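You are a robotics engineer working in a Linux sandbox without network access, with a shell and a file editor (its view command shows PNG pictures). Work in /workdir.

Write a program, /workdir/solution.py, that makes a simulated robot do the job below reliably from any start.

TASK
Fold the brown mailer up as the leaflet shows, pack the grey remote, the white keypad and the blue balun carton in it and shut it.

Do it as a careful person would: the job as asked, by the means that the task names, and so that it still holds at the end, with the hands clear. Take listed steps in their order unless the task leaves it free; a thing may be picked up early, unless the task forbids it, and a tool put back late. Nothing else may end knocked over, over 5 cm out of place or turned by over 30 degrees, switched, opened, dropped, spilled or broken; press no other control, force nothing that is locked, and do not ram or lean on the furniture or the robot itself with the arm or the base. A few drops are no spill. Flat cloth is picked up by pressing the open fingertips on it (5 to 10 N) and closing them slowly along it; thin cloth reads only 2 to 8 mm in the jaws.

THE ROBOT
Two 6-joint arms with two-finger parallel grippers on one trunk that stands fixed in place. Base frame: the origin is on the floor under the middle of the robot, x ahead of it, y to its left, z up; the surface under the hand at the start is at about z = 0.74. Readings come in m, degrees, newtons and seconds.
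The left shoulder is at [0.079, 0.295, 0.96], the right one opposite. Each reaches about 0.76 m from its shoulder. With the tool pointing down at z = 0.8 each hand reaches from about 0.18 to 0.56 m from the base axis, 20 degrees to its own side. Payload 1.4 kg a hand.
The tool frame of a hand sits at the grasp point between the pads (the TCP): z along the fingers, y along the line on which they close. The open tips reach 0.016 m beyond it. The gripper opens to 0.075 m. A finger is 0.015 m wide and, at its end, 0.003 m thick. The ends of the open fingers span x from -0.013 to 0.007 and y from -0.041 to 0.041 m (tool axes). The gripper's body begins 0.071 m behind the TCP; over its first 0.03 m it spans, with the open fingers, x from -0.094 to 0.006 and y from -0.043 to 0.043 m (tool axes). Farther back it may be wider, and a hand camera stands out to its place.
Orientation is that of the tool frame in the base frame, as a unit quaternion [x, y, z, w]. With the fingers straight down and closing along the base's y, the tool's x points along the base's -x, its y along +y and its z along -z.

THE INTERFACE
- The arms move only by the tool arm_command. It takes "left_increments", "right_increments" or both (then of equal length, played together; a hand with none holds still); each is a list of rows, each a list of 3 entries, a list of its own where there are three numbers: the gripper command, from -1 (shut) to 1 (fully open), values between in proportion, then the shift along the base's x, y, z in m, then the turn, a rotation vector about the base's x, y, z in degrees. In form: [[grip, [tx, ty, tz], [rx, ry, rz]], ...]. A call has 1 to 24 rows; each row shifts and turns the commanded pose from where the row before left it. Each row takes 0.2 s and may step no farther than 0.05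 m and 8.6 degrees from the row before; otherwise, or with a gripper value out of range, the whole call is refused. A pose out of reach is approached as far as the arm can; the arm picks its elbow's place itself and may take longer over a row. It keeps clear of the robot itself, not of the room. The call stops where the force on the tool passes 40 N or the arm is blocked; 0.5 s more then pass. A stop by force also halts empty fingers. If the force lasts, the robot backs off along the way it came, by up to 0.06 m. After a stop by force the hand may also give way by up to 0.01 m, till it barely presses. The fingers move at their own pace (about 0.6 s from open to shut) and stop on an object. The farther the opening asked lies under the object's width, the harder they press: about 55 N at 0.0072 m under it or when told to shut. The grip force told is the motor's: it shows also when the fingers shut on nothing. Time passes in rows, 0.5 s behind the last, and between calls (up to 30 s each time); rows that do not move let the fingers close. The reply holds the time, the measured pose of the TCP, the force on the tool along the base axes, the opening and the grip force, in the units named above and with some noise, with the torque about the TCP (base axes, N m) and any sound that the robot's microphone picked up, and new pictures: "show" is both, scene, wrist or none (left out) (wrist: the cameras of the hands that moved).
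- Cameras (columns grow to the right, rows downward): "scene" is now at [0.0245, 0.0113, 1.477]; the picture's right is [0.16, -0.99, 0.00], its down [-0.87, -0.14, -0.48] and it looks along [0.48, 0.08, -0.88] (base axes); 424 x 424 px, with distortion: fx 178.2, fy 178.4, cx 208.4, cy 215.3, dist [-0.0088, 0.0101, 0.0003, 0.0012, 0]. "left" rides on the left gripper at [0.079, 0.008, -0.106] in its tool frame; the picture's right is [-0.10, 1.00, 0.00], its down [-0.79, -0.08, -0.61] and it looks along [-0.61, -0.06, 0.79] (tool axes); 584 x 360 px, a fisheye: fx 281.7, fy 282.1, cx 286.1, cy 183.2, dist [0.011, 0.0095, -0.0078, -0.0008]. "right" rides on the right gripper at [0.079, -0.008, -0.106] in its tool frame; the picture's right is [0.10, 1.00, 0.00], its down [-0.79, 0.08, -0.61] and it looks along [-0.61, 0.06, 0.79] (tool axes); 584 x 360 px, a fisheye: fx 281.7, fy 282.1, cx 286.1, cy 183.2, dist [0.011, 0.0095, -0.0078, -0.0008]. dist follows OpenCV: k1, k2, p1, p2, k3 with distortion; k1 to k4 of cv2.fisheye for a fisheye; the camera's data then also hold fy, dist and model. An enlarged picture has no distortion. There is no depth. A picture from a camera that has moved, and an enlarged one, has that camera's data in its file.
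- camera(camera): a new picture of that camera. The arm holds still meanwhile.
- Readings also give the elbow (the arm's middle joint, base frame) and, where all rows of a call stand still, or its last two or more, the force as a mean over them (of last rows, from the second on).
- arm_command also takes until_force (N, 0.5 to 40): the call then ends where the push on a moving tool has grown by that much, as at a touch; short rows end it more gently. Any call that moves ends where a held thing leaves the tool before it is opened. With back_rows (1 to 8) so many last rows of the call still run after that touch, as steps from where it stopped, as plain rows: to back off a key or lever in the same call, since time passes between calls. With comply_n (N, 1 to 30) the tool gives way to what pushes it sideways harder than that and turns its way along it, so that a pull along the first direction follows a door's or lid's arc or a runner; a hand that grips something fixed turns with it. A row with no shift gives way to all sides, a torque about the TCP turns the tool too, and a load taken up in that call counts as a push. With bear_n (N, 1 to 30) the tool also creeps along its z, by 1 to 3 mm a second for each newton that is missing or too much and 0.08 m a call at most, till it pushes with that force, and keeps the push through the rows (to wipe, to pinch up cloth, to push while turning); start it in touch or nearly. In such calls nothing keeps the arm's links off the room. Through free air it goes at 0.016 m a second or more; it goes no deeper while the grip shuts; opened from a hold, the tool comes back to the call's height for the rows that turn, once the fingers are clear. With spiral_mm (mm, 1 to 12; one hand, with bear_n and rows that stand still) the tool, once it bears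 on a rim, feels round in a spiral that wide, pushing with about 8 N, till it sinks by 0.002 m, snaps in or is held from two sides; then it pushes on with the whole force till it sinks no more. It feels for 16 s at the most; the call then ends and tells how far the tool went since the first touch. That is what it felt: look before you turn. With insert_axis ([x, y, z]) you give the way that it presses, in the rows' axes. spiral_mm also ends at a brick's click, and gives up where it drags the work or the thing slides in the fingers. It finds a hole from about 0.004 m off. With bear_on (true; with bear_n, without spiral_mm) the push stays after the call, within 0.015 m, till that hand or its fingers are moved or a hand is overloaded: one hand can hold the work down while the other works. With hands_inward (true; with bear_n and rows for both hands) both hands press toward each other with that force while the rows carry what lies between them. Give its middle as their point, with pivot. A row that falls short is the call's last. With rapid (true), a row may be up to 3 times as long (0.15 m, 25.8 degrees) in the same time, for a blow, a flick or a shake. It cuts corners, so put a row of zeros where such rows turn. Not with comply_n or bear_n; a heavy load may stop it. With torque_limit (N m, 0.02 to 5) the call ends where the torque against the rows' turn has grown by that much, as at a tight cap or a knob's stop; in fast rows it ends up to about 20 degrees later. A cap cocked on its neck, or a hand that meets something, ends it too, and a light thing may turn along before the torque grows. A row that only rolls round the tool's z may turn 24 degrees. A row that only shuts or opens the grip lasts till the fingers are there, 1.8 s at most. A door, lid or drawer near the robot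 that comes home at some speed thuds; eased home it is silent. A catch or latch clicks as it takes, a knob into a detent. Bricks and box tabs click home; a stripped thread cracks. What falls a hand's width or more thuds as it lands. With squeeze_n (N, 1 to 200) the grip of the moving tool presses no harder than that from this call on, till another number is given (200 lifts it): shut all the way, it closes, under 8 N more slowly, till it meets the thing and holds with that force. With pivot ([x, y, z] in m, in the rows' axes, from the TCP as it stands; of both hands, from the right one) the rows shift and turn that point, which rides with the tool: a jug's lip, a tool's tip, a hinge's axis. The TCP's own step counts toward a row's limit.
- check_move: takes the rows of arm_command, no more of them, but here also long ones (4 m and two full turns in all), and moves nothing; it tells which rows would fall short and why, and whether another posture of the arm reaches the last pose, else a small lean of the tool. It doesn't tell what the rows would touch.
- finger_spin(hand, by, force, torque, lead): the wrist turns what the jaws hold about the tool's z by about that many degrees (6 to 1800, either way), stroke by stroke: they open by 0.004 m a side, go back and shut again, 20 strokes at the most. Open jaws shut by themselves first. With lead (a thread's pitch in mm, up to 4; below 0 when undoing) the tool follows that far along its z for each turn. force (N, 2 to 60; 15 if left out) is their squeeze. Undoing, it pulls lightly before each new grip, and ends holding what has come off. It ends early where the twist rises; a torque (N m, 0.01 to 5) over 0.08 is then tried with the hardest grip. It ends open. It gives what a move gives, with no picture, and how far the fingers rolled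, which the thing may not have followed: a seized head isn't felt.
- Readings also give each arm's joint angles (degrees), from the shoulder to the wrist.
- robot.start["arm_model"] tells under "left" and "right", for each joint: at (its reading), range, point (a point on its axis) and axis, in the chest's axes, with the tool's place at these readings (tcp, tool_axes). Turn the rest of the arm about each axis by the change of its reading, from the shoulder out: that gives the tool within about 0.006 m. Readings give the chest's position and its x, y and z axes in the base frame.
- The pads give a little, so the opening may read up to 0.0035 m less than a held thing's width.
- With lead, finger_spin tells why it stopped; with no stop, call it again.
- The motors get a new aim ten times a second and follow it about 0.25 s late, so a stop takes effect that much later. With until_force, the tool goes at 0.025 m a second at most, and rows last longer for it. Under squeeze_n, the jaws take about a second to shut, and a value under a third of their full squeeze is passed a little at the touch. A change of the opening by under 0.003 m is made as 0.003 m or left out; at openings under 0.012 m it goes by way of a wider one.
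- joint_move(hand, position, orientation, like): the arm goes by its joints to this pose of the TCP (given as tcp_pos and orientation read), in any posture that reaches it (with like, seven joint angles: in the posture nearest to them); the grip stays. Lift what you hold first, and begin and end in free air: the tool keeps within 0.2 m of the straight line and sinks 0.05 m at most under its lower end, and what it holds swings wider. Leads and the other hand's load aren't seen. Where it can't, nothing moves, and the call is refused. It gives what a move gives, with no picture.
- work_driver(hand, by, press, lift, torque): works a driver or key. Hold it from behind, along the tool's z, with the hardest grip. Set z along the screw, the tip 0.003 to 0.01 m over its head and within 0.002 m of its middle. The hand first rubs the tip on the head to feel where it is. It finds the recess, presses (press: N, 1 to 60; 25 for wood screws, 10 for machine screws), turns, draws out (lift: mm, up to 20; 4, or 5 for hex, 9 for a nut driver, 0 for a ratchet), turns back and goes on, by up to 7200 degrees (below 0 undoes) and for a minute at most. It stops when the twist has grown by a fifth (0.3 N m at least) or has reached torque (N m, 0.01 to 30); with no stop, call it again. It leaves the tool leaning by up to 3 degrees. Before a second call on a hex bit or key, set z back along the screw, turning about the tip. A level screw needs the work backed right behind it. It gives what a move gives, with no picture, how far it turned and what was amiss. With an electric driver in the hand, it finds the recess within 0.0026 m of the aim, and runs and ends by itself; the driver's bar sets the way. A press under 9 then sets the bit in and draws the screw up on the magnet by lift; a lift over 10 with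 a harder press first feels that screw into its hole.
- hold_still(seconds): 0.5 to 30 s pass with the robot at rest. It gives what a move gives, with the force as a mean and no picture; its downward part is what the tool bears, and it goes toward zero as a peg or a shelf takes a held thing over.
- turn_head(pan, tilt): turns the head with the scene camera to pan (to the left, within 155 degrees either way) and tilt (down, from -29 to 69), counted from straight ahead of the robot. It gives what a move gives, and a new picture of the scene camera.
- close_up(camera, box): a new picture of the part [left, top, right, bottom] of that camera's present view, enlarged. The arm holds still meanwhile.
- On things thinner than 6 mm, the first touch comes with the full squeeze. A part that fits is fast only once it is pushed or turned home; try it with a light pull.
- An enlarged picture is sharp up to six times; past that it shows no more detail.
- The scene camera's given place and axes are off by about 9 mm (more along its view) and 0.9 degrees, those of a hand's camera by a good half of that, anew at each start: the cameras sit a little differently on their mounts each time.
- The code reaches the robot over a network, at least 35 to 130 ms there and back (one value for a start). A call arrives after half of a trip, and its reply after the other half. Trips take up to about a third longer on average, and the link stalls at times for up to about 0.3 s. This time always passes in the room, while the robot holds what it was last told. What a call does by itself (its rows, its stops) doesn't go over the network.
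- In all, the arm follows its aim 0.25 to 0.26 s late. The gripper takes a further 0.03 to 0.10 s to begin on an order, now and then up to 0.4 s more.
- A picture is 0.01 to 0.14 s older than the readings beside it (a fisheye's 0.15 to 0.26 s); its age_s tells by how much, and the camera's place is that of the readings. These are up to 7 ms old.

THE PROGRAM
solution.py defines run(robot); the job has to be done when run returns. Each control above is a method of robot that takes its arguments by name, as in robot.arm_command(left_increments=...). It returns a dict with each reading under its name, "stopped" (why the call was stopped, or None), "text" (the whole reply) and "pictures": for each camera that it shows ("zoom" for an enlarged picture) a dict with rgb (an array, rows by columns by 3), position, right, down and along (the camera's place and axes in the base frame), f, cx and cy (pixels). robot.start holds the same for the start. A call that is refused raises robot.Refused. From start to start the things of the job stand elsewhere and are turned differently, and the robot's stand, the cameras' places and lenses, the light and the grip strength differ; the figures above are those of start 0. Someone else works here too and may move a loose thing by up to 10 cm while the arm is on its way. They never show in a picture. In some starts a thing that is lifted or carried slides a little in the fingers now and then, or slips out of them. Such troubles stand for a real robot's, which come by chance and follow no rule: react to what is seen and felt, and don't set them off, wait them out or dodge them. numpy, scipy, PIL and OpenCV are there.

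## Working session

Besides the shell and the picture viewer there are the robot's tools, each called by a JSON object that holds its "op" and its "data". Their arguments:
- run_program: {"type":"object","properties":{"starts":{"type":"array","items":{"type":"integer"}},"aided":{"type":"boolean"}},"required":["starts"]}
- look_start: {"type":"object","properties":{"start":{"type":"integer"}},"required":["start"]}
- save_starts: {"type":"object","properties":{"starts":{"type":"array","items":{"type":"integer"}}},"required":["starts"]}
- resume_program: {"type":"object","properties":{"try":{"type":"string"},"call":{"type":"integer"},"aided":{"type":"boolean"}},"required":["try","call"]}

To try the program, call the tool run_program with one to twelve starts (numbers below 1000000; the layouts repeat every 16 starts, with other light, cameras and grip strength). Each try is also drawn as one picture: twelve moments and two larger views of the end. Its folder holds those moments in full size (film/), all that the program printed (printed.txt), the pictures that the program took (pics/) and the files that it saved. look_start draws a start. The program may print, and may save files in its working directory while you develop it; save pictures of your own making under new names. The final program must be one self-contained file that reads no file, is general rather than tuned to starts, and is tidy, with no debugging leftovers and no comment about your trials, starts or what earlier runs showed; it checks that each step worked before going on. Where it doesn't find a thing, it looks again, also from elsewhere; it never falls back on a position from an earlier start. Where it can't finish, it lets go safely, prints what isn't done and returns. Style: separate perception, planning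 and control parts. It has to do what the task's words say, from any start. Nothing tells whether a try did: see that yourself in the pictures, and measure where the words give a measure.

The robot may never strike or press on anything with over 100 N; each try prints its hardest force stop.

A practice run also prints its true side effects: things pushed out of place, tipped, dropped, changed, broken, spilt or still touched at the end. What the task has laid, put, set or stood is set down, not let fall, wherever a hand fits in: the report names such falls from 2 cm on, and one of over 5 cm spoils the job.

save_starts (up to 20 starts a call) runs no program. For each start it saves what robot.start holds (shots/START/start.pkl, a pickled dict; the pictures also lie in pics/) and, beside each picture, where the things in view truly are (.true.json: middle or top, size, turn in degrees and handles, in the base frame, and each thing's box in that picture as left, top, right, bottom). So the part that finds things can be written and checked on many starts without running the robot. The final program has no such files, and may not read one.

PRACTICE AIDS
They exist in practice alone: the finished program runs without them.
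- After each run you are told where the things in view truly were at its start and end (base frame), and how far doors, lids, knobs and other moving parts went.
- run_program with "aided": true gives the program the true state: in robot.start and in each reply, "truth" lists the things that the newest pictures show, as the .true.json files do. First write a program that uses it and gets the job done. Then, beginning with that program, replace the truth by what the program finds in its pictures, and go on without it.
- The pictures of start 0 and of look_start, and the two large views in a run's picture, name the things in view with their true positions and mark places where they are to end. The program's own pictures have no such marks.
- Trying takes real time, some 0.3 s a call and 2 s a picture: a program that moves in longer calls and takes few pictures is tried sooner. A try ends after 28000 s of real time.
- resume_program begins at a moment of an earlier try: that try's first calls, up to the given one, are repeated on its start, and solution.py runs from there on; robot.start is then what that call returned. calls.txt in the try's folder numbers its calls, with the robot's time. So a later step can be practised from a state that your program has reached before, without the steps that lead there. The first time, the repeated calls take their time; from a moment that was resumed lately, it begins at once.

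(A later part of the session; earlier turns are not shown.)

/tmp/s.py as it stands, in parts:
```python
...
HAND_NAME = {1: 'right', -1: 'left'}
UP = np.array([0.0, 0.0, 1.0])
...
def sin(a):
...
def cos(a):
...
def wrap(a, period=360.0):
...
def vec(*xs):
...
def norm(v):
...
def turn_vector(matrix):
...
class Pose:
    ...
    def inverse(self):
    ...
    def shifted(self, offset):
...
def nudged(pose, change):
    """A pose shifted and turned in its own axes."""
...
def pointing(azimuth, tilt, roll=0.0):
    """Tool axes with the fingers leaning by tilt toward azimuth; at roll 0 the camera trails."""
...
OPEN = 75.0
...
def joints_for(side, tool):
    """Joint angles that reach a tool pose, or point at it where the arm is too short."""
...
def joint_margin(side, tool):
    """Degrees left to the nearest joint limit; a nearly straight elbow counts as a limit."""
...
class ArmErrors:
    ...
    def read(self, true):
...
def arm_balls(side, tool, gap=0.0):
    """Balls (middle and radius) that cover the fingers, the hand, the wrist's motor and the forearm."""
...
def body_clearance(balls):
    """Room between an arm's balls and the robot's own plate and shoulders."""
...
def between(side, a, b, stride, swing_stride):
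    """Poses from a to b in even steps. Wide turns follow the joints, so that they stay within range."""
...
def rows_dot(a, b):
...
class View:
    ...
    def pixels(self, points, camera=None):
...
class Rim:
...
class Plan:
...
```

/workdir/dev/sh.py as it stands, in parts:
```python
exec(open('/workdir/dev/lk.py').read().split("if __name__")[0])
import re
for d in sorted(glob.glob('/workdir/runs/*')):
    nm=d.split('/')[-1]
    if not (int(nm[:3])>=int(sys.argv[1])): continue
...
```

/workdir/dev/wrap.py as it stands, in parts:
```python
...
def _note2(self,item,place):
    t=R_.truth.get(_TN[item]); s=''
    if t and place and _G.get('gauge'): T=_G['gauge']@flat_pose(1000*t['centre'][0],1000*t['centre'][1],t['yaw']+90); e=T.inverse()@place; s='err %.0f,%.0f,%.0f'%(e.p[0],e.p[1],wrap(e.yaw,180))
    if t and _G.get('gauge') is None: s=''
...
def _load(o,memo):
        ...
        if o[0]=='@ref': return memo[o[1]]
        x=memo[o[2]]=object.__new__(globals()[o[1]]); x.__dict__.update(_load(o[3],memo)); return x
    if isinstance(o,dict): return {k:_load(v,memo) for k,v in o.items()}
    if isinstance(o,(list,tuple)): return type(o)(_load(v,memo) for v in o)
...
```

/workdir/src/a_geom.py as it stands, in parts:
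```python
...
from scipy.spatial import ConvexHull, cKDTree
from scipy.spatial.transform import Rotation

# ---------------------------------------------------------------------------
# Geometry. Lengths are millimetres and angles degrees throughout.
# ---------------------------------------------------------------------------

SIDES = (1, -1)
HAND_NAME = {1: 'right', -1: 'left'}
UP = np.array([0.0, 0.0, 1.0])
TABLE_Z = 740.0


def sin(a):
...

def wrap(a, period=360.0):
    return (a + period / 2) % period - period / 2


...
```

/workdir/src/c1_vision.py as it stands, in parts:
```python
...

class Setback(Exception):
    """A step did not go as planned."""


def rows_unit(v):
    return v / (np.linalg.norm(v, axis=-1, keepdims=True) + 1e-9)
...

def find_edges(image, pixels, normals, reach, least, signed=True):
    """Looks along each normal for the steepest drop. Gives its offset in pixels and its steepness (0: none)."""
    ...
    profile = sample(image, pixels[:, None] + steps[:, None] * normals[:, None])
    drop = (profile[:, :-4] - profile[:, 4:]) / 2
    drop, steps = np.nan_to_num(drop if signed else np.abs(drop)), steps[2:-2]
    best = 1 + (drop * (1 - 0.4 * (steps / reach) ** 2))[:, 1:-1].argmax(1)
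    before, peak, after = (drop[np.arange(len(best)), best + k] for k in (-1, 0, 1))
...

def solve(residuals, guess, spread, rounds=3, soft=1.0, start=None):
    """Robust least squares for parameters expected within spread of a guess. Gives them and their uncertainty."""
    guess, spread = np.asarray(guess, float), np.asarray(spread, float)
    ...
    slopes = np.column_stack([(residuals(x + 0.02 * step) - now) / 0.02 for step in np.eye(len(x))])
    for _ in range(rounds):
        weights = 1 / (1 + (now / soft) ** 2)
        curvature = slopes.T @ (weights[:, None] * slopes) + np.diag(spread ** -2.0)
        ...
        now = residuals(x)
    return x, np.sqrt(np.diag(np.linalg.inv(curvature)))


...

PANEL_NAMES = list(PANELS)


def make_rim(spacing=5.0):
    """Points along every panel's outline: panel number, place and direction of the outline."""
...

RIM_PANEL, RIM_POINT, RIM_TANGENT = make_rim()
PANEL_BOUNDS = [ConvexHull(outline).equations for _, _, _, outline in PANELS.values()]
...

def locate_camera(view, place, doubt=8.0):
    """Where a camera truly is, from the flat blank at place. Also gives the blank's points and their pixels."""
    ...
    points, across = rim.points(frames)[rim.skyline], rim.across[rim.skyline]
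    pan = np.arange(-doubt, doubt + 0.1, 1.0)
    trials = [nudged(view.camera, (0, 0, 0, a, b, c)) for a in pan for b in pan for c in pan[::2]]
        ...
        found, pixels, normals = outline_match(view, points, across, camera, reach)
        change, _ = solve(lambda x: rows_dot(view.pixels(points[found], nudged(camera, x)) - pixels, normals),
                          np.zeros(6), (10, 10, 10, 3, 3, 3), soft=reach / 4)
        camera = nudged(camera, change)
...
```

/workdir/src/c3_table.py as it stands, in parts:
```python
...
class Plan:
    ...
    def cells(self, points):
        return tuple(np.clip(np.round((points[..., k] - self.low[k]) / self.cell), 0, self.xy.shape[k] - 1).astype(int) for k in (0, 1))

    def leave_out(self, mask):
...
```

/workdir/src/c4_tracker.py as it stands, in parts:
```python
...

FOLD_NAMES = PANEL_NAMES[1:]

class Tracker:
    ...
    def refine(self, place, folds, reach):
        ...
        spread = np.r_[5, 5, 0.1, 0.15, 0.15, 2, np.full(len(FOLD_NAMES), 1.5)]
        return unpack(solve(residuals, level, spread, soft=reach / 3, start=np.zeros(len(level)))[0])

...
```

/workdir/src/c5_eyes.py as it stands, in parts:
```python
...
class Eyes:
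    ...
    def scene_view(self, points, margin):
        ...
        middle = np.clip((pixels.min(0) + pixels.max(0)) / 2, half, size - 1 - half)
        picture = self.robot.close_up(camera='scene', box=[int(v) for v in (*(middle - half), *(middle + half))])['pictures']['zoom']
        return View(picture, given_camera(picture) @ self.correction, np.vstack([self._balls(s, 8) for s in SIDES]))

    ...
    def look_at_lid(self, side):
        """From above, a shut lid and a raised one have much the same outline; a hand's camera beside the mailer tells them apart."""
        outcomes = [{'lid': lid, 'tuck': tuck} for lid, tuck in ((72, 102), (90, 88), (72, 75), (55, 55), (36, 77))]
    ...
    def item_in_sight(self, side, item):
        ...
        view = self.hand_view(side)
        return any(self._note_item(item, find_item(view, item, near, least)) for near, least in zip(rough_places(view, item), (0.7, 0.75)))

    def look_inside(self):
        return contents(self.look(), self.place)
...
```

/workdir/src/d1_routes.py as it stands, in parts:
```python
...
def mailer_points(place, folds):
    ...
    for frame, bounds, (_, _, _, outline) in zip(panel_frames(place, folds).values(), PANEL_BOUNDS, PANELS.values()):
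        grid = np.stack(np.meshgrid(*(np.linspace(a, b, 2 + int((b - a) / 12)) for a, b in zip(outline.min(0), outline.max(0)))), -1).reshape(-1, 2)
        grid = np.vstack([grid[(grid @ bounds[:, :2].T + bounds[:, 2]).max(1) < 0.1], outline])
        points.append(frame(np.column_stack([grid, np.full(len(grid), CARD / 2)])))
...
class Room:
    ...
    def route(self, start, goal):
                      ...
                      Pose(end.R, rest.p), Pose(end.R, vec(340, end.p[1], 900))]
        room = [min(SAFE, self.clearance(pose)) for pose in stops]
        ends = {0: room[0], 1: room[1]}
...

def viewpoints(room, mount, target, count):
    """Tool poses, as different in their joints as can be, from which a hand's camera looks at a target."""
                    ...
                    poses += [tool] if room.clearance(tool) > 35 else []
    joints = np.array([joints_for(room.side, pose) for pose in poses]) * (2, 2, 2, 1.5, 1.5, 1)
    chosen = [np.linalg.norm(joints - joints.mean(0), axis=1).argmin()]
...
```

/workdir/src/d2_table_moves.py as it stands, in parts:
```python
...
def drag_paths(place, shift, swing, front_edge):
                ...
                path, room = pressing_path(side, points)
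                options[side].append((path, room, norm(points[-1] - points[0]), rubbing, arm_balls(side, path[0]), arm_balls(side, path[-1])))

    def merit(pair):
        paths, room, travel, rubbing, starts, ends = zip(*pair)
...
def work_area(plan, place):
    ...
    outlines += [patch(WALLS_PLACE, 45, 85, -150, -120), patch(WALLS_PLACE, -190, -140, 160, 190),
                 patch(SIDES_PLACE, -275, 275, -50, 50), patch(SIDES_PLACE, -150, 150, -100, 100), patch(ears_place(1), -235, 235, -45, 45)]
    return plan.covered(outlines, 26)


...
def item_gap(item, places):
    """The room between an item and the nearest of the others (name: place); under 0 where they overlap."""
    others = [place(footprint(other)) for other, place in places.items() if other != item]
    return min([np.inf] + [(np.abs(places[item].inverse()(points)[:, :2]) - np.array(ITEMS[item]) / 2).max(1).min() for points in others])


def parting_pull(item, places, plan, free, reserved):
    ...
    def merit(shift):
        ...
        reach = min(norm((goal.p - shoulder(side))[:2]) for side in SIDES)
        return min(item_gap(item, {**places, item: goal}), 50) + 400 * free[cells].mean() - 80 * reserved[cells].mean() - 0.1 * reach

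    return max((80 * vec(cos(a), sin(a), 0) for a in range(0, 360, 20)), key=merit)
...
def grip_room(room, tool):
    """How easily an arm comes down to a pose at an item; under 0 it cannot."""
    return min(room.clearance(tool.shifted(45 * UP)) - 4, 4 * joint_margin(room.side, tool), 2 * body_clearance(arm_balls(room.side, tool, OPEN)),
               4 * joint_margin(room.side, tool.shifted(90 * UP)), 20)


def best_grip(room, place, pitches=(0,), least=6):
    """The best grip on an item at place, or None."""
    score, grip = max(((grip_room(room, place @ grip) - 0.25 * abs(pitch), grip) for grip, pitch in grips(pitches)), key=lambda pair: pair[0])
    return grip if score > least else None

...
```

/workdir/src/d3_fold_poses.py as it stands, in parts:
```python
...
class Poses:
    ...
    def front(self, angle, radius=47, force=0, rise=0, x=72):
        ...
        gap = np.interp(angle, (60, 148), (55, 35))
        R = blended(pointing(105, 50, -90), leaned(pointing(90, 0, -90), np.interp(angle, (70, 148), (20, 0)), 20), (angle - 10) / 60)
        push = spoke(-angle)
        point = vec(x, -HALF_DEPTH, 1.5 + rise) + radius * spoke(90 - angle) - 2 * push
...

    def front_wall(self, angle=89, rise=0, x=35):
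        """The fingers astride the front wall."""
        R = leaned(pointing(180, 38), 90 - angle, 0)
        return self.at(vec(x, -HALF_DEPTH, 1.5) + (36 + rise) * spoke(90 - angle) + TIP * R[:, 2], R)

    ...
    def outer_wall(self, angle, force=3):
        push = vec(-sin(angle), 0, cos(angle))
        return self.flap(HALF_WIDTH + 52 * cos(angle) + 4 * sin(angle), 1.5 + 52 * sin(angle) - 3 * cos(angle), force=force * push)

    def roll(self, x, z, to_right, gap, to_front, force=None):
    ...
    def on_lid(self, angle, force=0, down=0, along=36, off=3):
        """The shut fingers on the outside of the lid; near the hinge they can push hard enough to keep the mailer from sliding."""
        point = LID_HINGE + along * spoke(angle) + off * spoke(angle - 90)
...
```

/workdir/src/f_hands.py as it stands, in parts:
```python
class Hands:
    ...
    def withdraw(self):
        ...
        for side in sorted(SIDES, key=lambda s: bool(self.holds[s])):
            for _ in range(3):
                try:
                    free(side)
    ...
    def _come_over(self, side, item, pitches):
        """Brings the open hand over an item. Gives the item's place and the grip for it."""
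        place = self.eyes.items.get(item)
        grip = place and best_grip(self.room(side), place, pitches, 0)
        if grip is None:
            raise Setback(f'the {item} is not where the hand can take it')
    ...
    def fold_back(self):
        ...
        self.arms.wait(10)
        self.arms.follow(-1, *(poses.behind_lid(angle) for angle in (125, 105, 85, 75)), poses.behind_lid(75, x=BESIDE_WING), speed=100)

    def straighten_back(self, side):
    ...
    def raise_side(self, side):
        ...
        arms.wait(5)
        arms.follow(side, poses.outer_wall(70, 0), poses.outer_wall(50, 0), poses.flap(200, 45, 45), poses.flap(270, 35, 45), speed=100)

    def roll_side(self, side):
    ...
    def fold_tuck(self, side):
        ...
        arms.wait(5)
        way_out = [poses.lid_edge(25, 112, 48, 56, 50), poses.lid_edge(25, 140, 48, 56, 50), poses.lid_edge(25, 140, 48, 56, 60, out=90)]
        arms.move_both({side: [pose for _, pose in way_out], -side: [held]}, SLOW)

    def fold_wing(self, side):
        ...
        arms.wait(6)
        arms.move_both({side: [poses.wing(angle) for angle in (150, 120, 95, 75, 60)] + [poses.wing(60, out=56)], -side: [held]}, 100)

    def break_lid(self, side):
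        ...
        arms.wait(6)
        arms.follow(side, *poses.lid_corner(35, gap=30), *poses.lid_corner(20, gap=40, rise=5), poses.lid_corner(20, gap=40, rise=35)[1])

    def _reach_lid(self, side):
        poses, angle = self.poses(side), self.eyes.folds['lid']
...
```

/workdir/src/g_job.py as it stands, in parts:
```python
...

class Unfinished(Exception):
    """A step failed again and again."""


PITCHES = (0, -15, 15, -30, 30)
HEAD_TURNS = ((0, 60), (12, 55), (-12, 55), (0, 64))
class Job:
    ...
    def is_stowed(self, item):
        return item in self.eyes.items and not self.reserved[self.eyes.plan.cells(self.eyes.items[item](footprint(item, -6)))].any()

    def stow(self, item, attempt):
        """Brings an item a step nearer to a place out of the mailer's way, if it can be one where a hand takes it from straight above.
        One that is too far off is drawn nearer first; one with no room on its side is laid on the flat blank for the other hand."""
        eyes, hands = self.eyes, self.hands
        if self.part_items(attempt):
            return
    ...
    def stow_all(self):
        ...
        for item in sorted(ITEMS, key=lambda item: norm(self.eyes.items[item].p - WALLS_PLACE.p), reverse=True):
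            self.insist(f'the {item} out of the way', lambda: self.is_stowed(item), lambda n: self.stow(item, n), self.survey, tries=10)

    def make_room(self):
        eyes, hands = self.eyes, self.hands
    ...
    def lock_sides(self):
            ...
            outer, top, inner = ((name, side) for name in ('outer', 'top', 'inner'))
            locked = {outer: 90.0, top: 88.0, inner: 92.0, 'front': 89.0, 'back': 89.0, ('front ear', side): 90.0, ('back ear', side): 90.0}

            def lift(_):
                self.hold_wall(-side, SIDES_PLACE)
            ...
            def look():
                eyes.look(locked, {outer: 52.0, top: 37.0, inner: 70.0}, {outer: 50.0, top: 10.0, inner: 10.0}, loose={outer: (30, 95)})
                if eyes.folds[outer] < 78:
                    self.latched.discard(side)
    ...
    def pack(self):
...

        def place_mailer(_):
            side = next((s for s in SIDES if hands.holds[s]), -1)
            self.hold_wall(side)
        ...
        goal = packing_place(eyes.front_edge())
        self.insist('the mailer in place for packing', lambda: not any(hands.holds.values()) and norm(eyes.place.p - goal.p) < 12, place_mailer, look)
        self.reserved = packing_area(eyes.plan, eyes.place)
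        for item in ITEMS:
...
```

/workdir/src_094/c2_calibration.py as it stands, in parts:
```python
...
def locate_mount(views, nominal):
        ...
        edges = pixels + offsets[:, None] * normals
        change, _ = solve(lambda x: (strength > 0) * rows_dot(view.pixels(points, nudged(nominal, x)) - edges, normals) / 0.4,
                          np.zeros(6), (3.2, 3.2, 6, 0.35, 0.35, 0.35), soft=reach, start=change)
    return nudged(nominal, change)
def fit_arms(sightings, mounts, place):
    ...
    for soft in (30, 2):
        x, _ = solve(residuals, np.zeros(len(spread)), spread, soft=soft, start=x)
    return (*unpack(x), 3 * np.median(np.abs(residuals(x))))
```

```bash
cd /workdir; cp -r src /tmp/src_before_tidy; cat > /tmp/e.py <<'EOF'
exec(open('/workdir/dev/sub.py').read())
sub("""import re
from itertools import product
""",'''"""Folds a roll-end mailer from its flat blank, packs a remote, a keypad and a balun carton in it and shuts it.

Parts: geometry and models, perception (Eyes), planning (Room, Poses), control (Arms, Hands) and the job (Job).
"""
import re
from itertools import product
''')
sub('''class Setback(Exception):
    """A step did not go as planned."""


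''','')
sub('''class Unfinished(Exception):
    """A step failed again and again."""


''','')
sub('''from scipy.spatial.transform import Rotation

''','''from scipy.spatial.transform import Rotation


class Setback(Exception):
    """A step did not go as planned."""


class Unfinished(Exception):
    """A step failed again and again."""


''')
sub("""def wrap(a, period=360.0):
    return (a + period / 2) % period - period / 2
""","""def wrap(a):
    return (a + 180.0) % 360.0 - 180.0
""")
sub("def find_edges(image, pixels, normals, reach, least, signed=True):","def find_edges(image, pixels, normals, reach, least):")
sub("""    drop = (profile[:, :-4] - profile[:, 4:]) / 2
    drop, steps = np.nan_to_num(drop if signed else np.abs(drop)), steps[2:-2]
""","""    drop, steps = np.nan_to_num((profile[:, :-4] - profile[:, 4:]) / 2), steps[2:-2]
""")
sub("def solve(residuals, guess, spread, rounds=3, soft=1.0, start=None):","def solve(residuals, guess, spread, soft, start=None):")
sub("within spread of a guess. Gives them and their uncertainty.","within spread of a guess.")
sub("    for _ in range(rounds):\n","    for _ in range(3):\n")
sub("    return x, np.sqrt(np.diag(np.linalg.inv(curvature)))\n","    return x\n")
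sub("""        change, _ = solve(lambda x: rows_dot(view.pixels(points[found], nudged(camera, x)) - pixels, normals),
                          np.zeros(6)""","""        change = solve(lambda x: rows_dot(view.pixels(points[found], nudged(camera, x)) - pixels, normals),
                       np.zeros(6)""")
sub("""        change, _ = solve(lambda x: (strength > 0) * rows_dot(view.pixels(points, nudged(nominal, x)) - edges, normals) / 0.4,
                          np.zeros(6)""","""        change = solve(lambda x: (strength > 0) * rows_dot(view.pixels(points, nudged(nominal, x)) - edges, normals) / 0.4,
                       np.zeros(6)""")
sub("        x, _ = solve(residuals","        x = solve(residuals")
sub("start=np.zeros(len(level)))[0])","start=np.zeros(len(level))))")
sub("def make_rim(spacing=5.0):","def make_rim(spacing):")
sub("= make_rim()","= make_rim(5.0)")
sub("def locate_camera(view, place, doubt=8.0):","def locate_camera(view, place):")
sub("np.arange(-doubt, doubt + 0.1, 1.0)","np.arange(-8.0, 8.1)")
sub("""PANEL_NAMES = list(PANELS)


""","")
sub("FOLD_NAMES = PANEL_NAMES[1:]","FOLD_NAMES = [name for name in PANELS if name != 'floor']")
sub("def front_wall(self, angle=89, rise=0, x=35):","def front_wall(self, angle=89, rise=0):")
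sub("return self.at(vec(x, -HALF_DEPTH, 1.5) + (36 + rise)","return self.at(vec(35, -HALF_DEPTH, 1.5) + (36 + rise)")
sub("""        return tuple(np.clip(np.round((points[..., k] - self.low[k]) / self.cell), 0, self.xy.shape[k] - 1).astype(int) for k in (0, 1))
""","""        index = np.clip(np.round((points[..., :2] - self.low) / self.cell), 0, np.array(self.xy.shape[:2]) - 1).astype(int)
        return index[..., 0], index[..., 1]
""")
sub("""        picture = self.robot.close_up(camera='scene', box=[int(v) for v in (*(middle - half), *(middle + half))])['pictures']['zoom']
""","""        box = [int(edge) for edge in (*(middle - half), *(middle + half))]
        picture = self.robot.close_up(camera='scene', box=box)['pictures']['zoom']
""")
sub('''"""From above, a shut lid and a raised one have much the same outline; a hand's camera beside the mailer tells them apart."""''',
    '''"""From above, a shut lid and a raised one look much the same; a hand's camera beside the mailer tells them apart."""''')
sub("""        return any(self._note_item(item, find_item(view, item, near, least)) for near, least in zip(rough_places(view, item), (0.7, 0.75)))
""","""        return any(self._note_item(item, find_item(view, item, near, least))
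                   for near, least in zip(rough_places(view, item), (0.7, 0.75)))
""")
sub("""        grid = np.stack(np.meshgrid(*(np.linspace(a, b, 2 + int((b - a) / 12)) for a, b in zip(outline.min(0), outline.max(0)))), -1).reshape(-1, 2)
""","""        ticks = (np.linspace(a, b, 2 + int((b - a) / 12)) for a, b in zip(outline.min(0), outline.max(0)))
        grid = np.stack(np.meshgrid(*ticks), -1).reshape(-1, 2)
""")
sub("""                options[side].append((path, room, norm(points[-1] - points[0]), rubbing, arm_balls(side, path[0]), arm_balls(side, path[-1])))
""","""                options[side].append((path, room, norm(points[-1] - points[0]), rubbing,
                                      arm_balls(side, path[0]), arm_balls(side, path[-1])))
""")
sub("""                 patch(SIDES_PLACE, -275, 275, -50, 50), patch(SIDES_PLACE, -150, 150, -100, 100), patch(ears_place(1), -235, 235, -45, 45)]
""","""                 patch(SIDES_PLACE, -275, 275, -50, 50), patch(SIDES_PLACE, -150, 150, -100, 100),
                 patch(ears_place(1), -235, 235, -45, 45)]
""")
sub("""    others = [place(footprint(other)) for other, place in places.items() if other != item]
    return min([np.inf] + [(np.abs(places[item].inverse()(points)[:, :2]) - np.array(ITEMS[item]) / 2).max(1).min() for points in others])
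""","""    others = [(places[item].inverse() @ place)(footprint(other)) for other, place in places.items() if other != item]
    return min(((np.abs(points[:, :2]) - np.array(ITEMS[item]) / 2).max(1).min() for points in others), default=np.inf)
""")
sub("""        return min(item_gap(item, {**places, item: goal}), 50) + 400 * free[cells].mean() - 80 * reserved[cells].mean() - 0.1 * reach
""","""        gap = min(item_gap(item, {**places, item: goal}), 50)
        return gap + 400 * free[cells].mean() - 80 * reserved[cells].mean() - 0.1 * reach
""")
sub("""    return min(room.clearance(tool.shifted(45 * UP)) - 4, 4 * joint_margin(room.side, tool), 2 * body_clearance(arm_balls(room.side, tool, OPEN)),
               4 * joint_margin(room.side, tool.shifted(90 * UP)), 20)
""","""    margin = min(joint_margin(room.side, tool), joint_margin(room.side, tool.shifted(90 * UP)))
    return min(room.clearance(tool.shifted(45 * UP)) - 4, 4 * margin, 2 * body_clearance(arm_balls(room.side, tool, OPEN)), 20)
""")
sub("""    score, grip = max(((grip_room(room, place @ grip) - 0.25 * abs(pitch), grip) for grip, pitch in grips(pitches)), key=lambda pair: pair[0])
""","""    options = [(grip_room(room, place @ grip) - 0.25 * abs(pitch), grip) for grip, pitch in grips(pitches)]
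    score, grip = max(options, key=lambda option: option[0])
""")
sub("""        R = blended(pointing(105, 50, -90), leaned(pointing(90, 0, -90), np.interp(angle, (70, 148), (20, 0)), 20), (angle - 10) / 60)
""","""        upright = leaned(pointing(90, 0, -90), np.interp(angle, (70, 148), (20, 0)), 20)
        R = blended(pointing(105, 50, -90), upright, (angle - 10) / 60)
""")
sub("""        return self.flap(HALF_WIDTH + 52 * cos(angle) + 4 * sin(angle), 1.5 + 52 * sin(angle) - 3 * cos(angle), force=force * push)
""","""        x, z = HALF_WIDTH + 52 * cos(angle) + 4 * sin(angle), 1.5 + 52 * sin(angle) - 3 * cos(angle)
        return self.flap(x, z, force=force * push)
""")
sub('''"""The shut fingers on the outside of the lid; near the hinge they can push hard enough to keep the mailer from sliding."""''',
    '''"""The shut fingers on the outside of the lid; near the hinge they push hard enough to keep the mailer from sliding."""''')
sub("""        self.arms.follow(-1, *(poses.behind_lid(angle) for angle in (125, 105, 85, 75)), poses.behind_lid(75, x=BESIDE_WING), speed=100)
""","""        way_out = [poses.behind_lid(angle) for angle in (125, 105, 85, 75)] + [poses.behind_lid(75, x=BESIDE_WING)]
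        self.arms.follow(-1, *way_out, speed=100)
""")
sub("""        arms.follow(side, poses.outer_wall(70, 0), poses.outer_wall(50, 0), poses.flap(200, 45, 45), poses.flap(270, 35, 45), speed=100)
""","""        way_out = [poses.outer_wall(70, 0), poses.outer_wall(50, 0), poses.flap(200, 45, 45), poses.flap(270, 35, 45)]
        arms.follow(side, *way_out, speed=100)
""")
sub("""        way_out = [poses.lid_edge(25, 112, 48, 56, 50), poses.lid_edge(25, 140, 48, 56, 50), poses.lid_edge(25, 140, 48, 56, 60, out=90)]
""","""        way_out = [poses.lid_edge(25, along, 48, 56, slant, out) for along, slant, out in ((112, 50, 0), (140, 50, 0), (140, 60, 90))]
""".replace("along, slant, out in ((112, 50, 0), (140, 50, 0), (140, 60, 90))]","along, slant, out in ((112, 50, 0), (140, 50, 0), (140, 60, 90))]").replace(" for along","\n                   for along"))
sub("""        arms.move_both({side: [poses.wing(angle) for angle in (150, 120, 95, 75, 60)] + [poses.wing(60, out=56)], -side: [held]}, 100)
""","""        way_out = [poses.wing(angle) for angle in (150, 120, 95, 75, 60)] + [poses.wing(60, out=56)]
        arms.move_both({side: way_out, -side: [held]}, 100)
""")
sub("""        arms.follow(side, *poses.lid_corner(35, gap=30), *poses.lid_corner(20, gap=40, rise=5), poses.lid_corner(20, gap=40, rise=35)[1])
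""","""        arms.follow(side, *poses.lid_corner(35, gap=30), *poses.lid_corner(20, gap=40, rise=5),
                    poses.lid_corner(20, gap=40, rise=35)[1])
""")
sub("""        return item in self.eyes.items and not self.reserved[self.eyes.plan.cells(self.eyes.items[item](footprint(item, -6)))].any()
""","""        place = self.eyes.items.get(item)
        return place is not None and not self.reserved[self.eyes.plan.cells(place(footprint(item, -6)))].any()
""")
sub('''        """Brings an item a step nearer to a place out of the mailer's way, if it can be one where a hand takes it from straight above.
        One that is too far off is drawn nearer first; one with no room on its side is laid on the flat blank for the other hand."""
''','''        """Brings an item a step nearer to a place out of the mailer's way, if it can be one where a hand takes it from
        straight above. One that is too far off is drawn nearer first; one with no room on its side is laid on the flat
        blank for the other hand."""
''')
sub("""            self.insist(f'the {item} out of the way', lambda: self.is_stowed(item), lambda n: self.stow(item, n), self.survey, tries=10)
""","""            self.insist(f'the {item} out of the way', lambda: self.is_stowed(item), lambda n: self.stow(item, n),
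                        self.survey, tries=10)
""")
sub("""            locked = {outer: 90.0, top: 88.0, inner: 92.0, 'front': 89.0, 'back': 89.0, ('front ear', side): 90.0, ('back ear', side): 90.0}
""","""            locked = {outer: 90.0, top: 88.0, inner: 92.0, 'front': 89.0, 'back': 89.0,
                      ('front ear', side): 90.0, ('back ear', side): 90.0}
""")
sub("""                eyes.look(locked, {outer: 52.0, top: 37.0, inner: 70.0}, {outer: 50.0, top: 10.0, inner: 10.0}, loose={outer: (30, 95)})
""","""                sprung_back, only_raised = {outer: 52.0, top: 37.0, inner: 70.0}, {outer: 50.0, top: 10.0, inner: 10.0}
                eyes.look(locked, sprung_back, only_raised, loose={outer: (30, 95)})
""")
sub("""        self.insist('the mailer in place for packing', lambda: not any(hands.holds.values()) and norm(eyes.place.p - goal.p) < 12, place_mailer, look)
""","""        self.insist('the mailer in place for packing', is_placed, place_mailer, look)
""")
sub("""        def place_mailer(_):
""","""        def is_placed():
            return not any(hands.holds.values()) and norm(eyes.place.p - goal.p) < 12

        def place_mailer(_):
""")
swap("""        room = [min(SAFE, self.clearance(pose)) for pose in stops]""","def viewpoints",'''        ends = [(end, min(SAFE, self.clearance(end))) for end in (start, goal)]

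        def crowding(pose):
            allowed = min([SAFE] + [room + 0.2 * norm(pose.p - end.p) for end, room in ends])
            return 5 * max(0.0, allowed - self.clearance(pose)) ** 2

        costs = np.array([[norm(b.p - a.p) + 2 * norm(turn_vector(b.R @ a.R.T)) + 40 for b in stops] for a in stops])
        checked = set()
        while True:
            came_from, way = dijkstra(costs, indices=0, return_predecessors=True)[1], [1]
            while way[0] != 0:
                way.insert(0, came_from[way[0]])
            legs = set(zip(way, way[1:]))
            if legs <= checked:
                return [stops[i] for i in way[1:]]
            for i, j in legs - checked:
                costs[i, j] += sum(crowding(pose) for pose in between(self.side, stops[i], stops[j], 20, 10))
            checked |= legs


''')
sub("""    joints = np.array([joints_for(room.side, pose) for pose in poses])""","""    if len(poses) < count:
        raise Setback(f'the {HAND_NAME[room.side]} hand cannot look at the mailer')
    joints = np.array([joints_for(room.side, pose) for pose in poses])""")
EOF
python3 /tmp/e.py; sed -i 's/wrap(e.yaw,180)/(e.yaw+90)%180-90/' dev/wrap.py; python3 dev/unused.py; dev/mk.sh 99
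```

```text
unused def run
```

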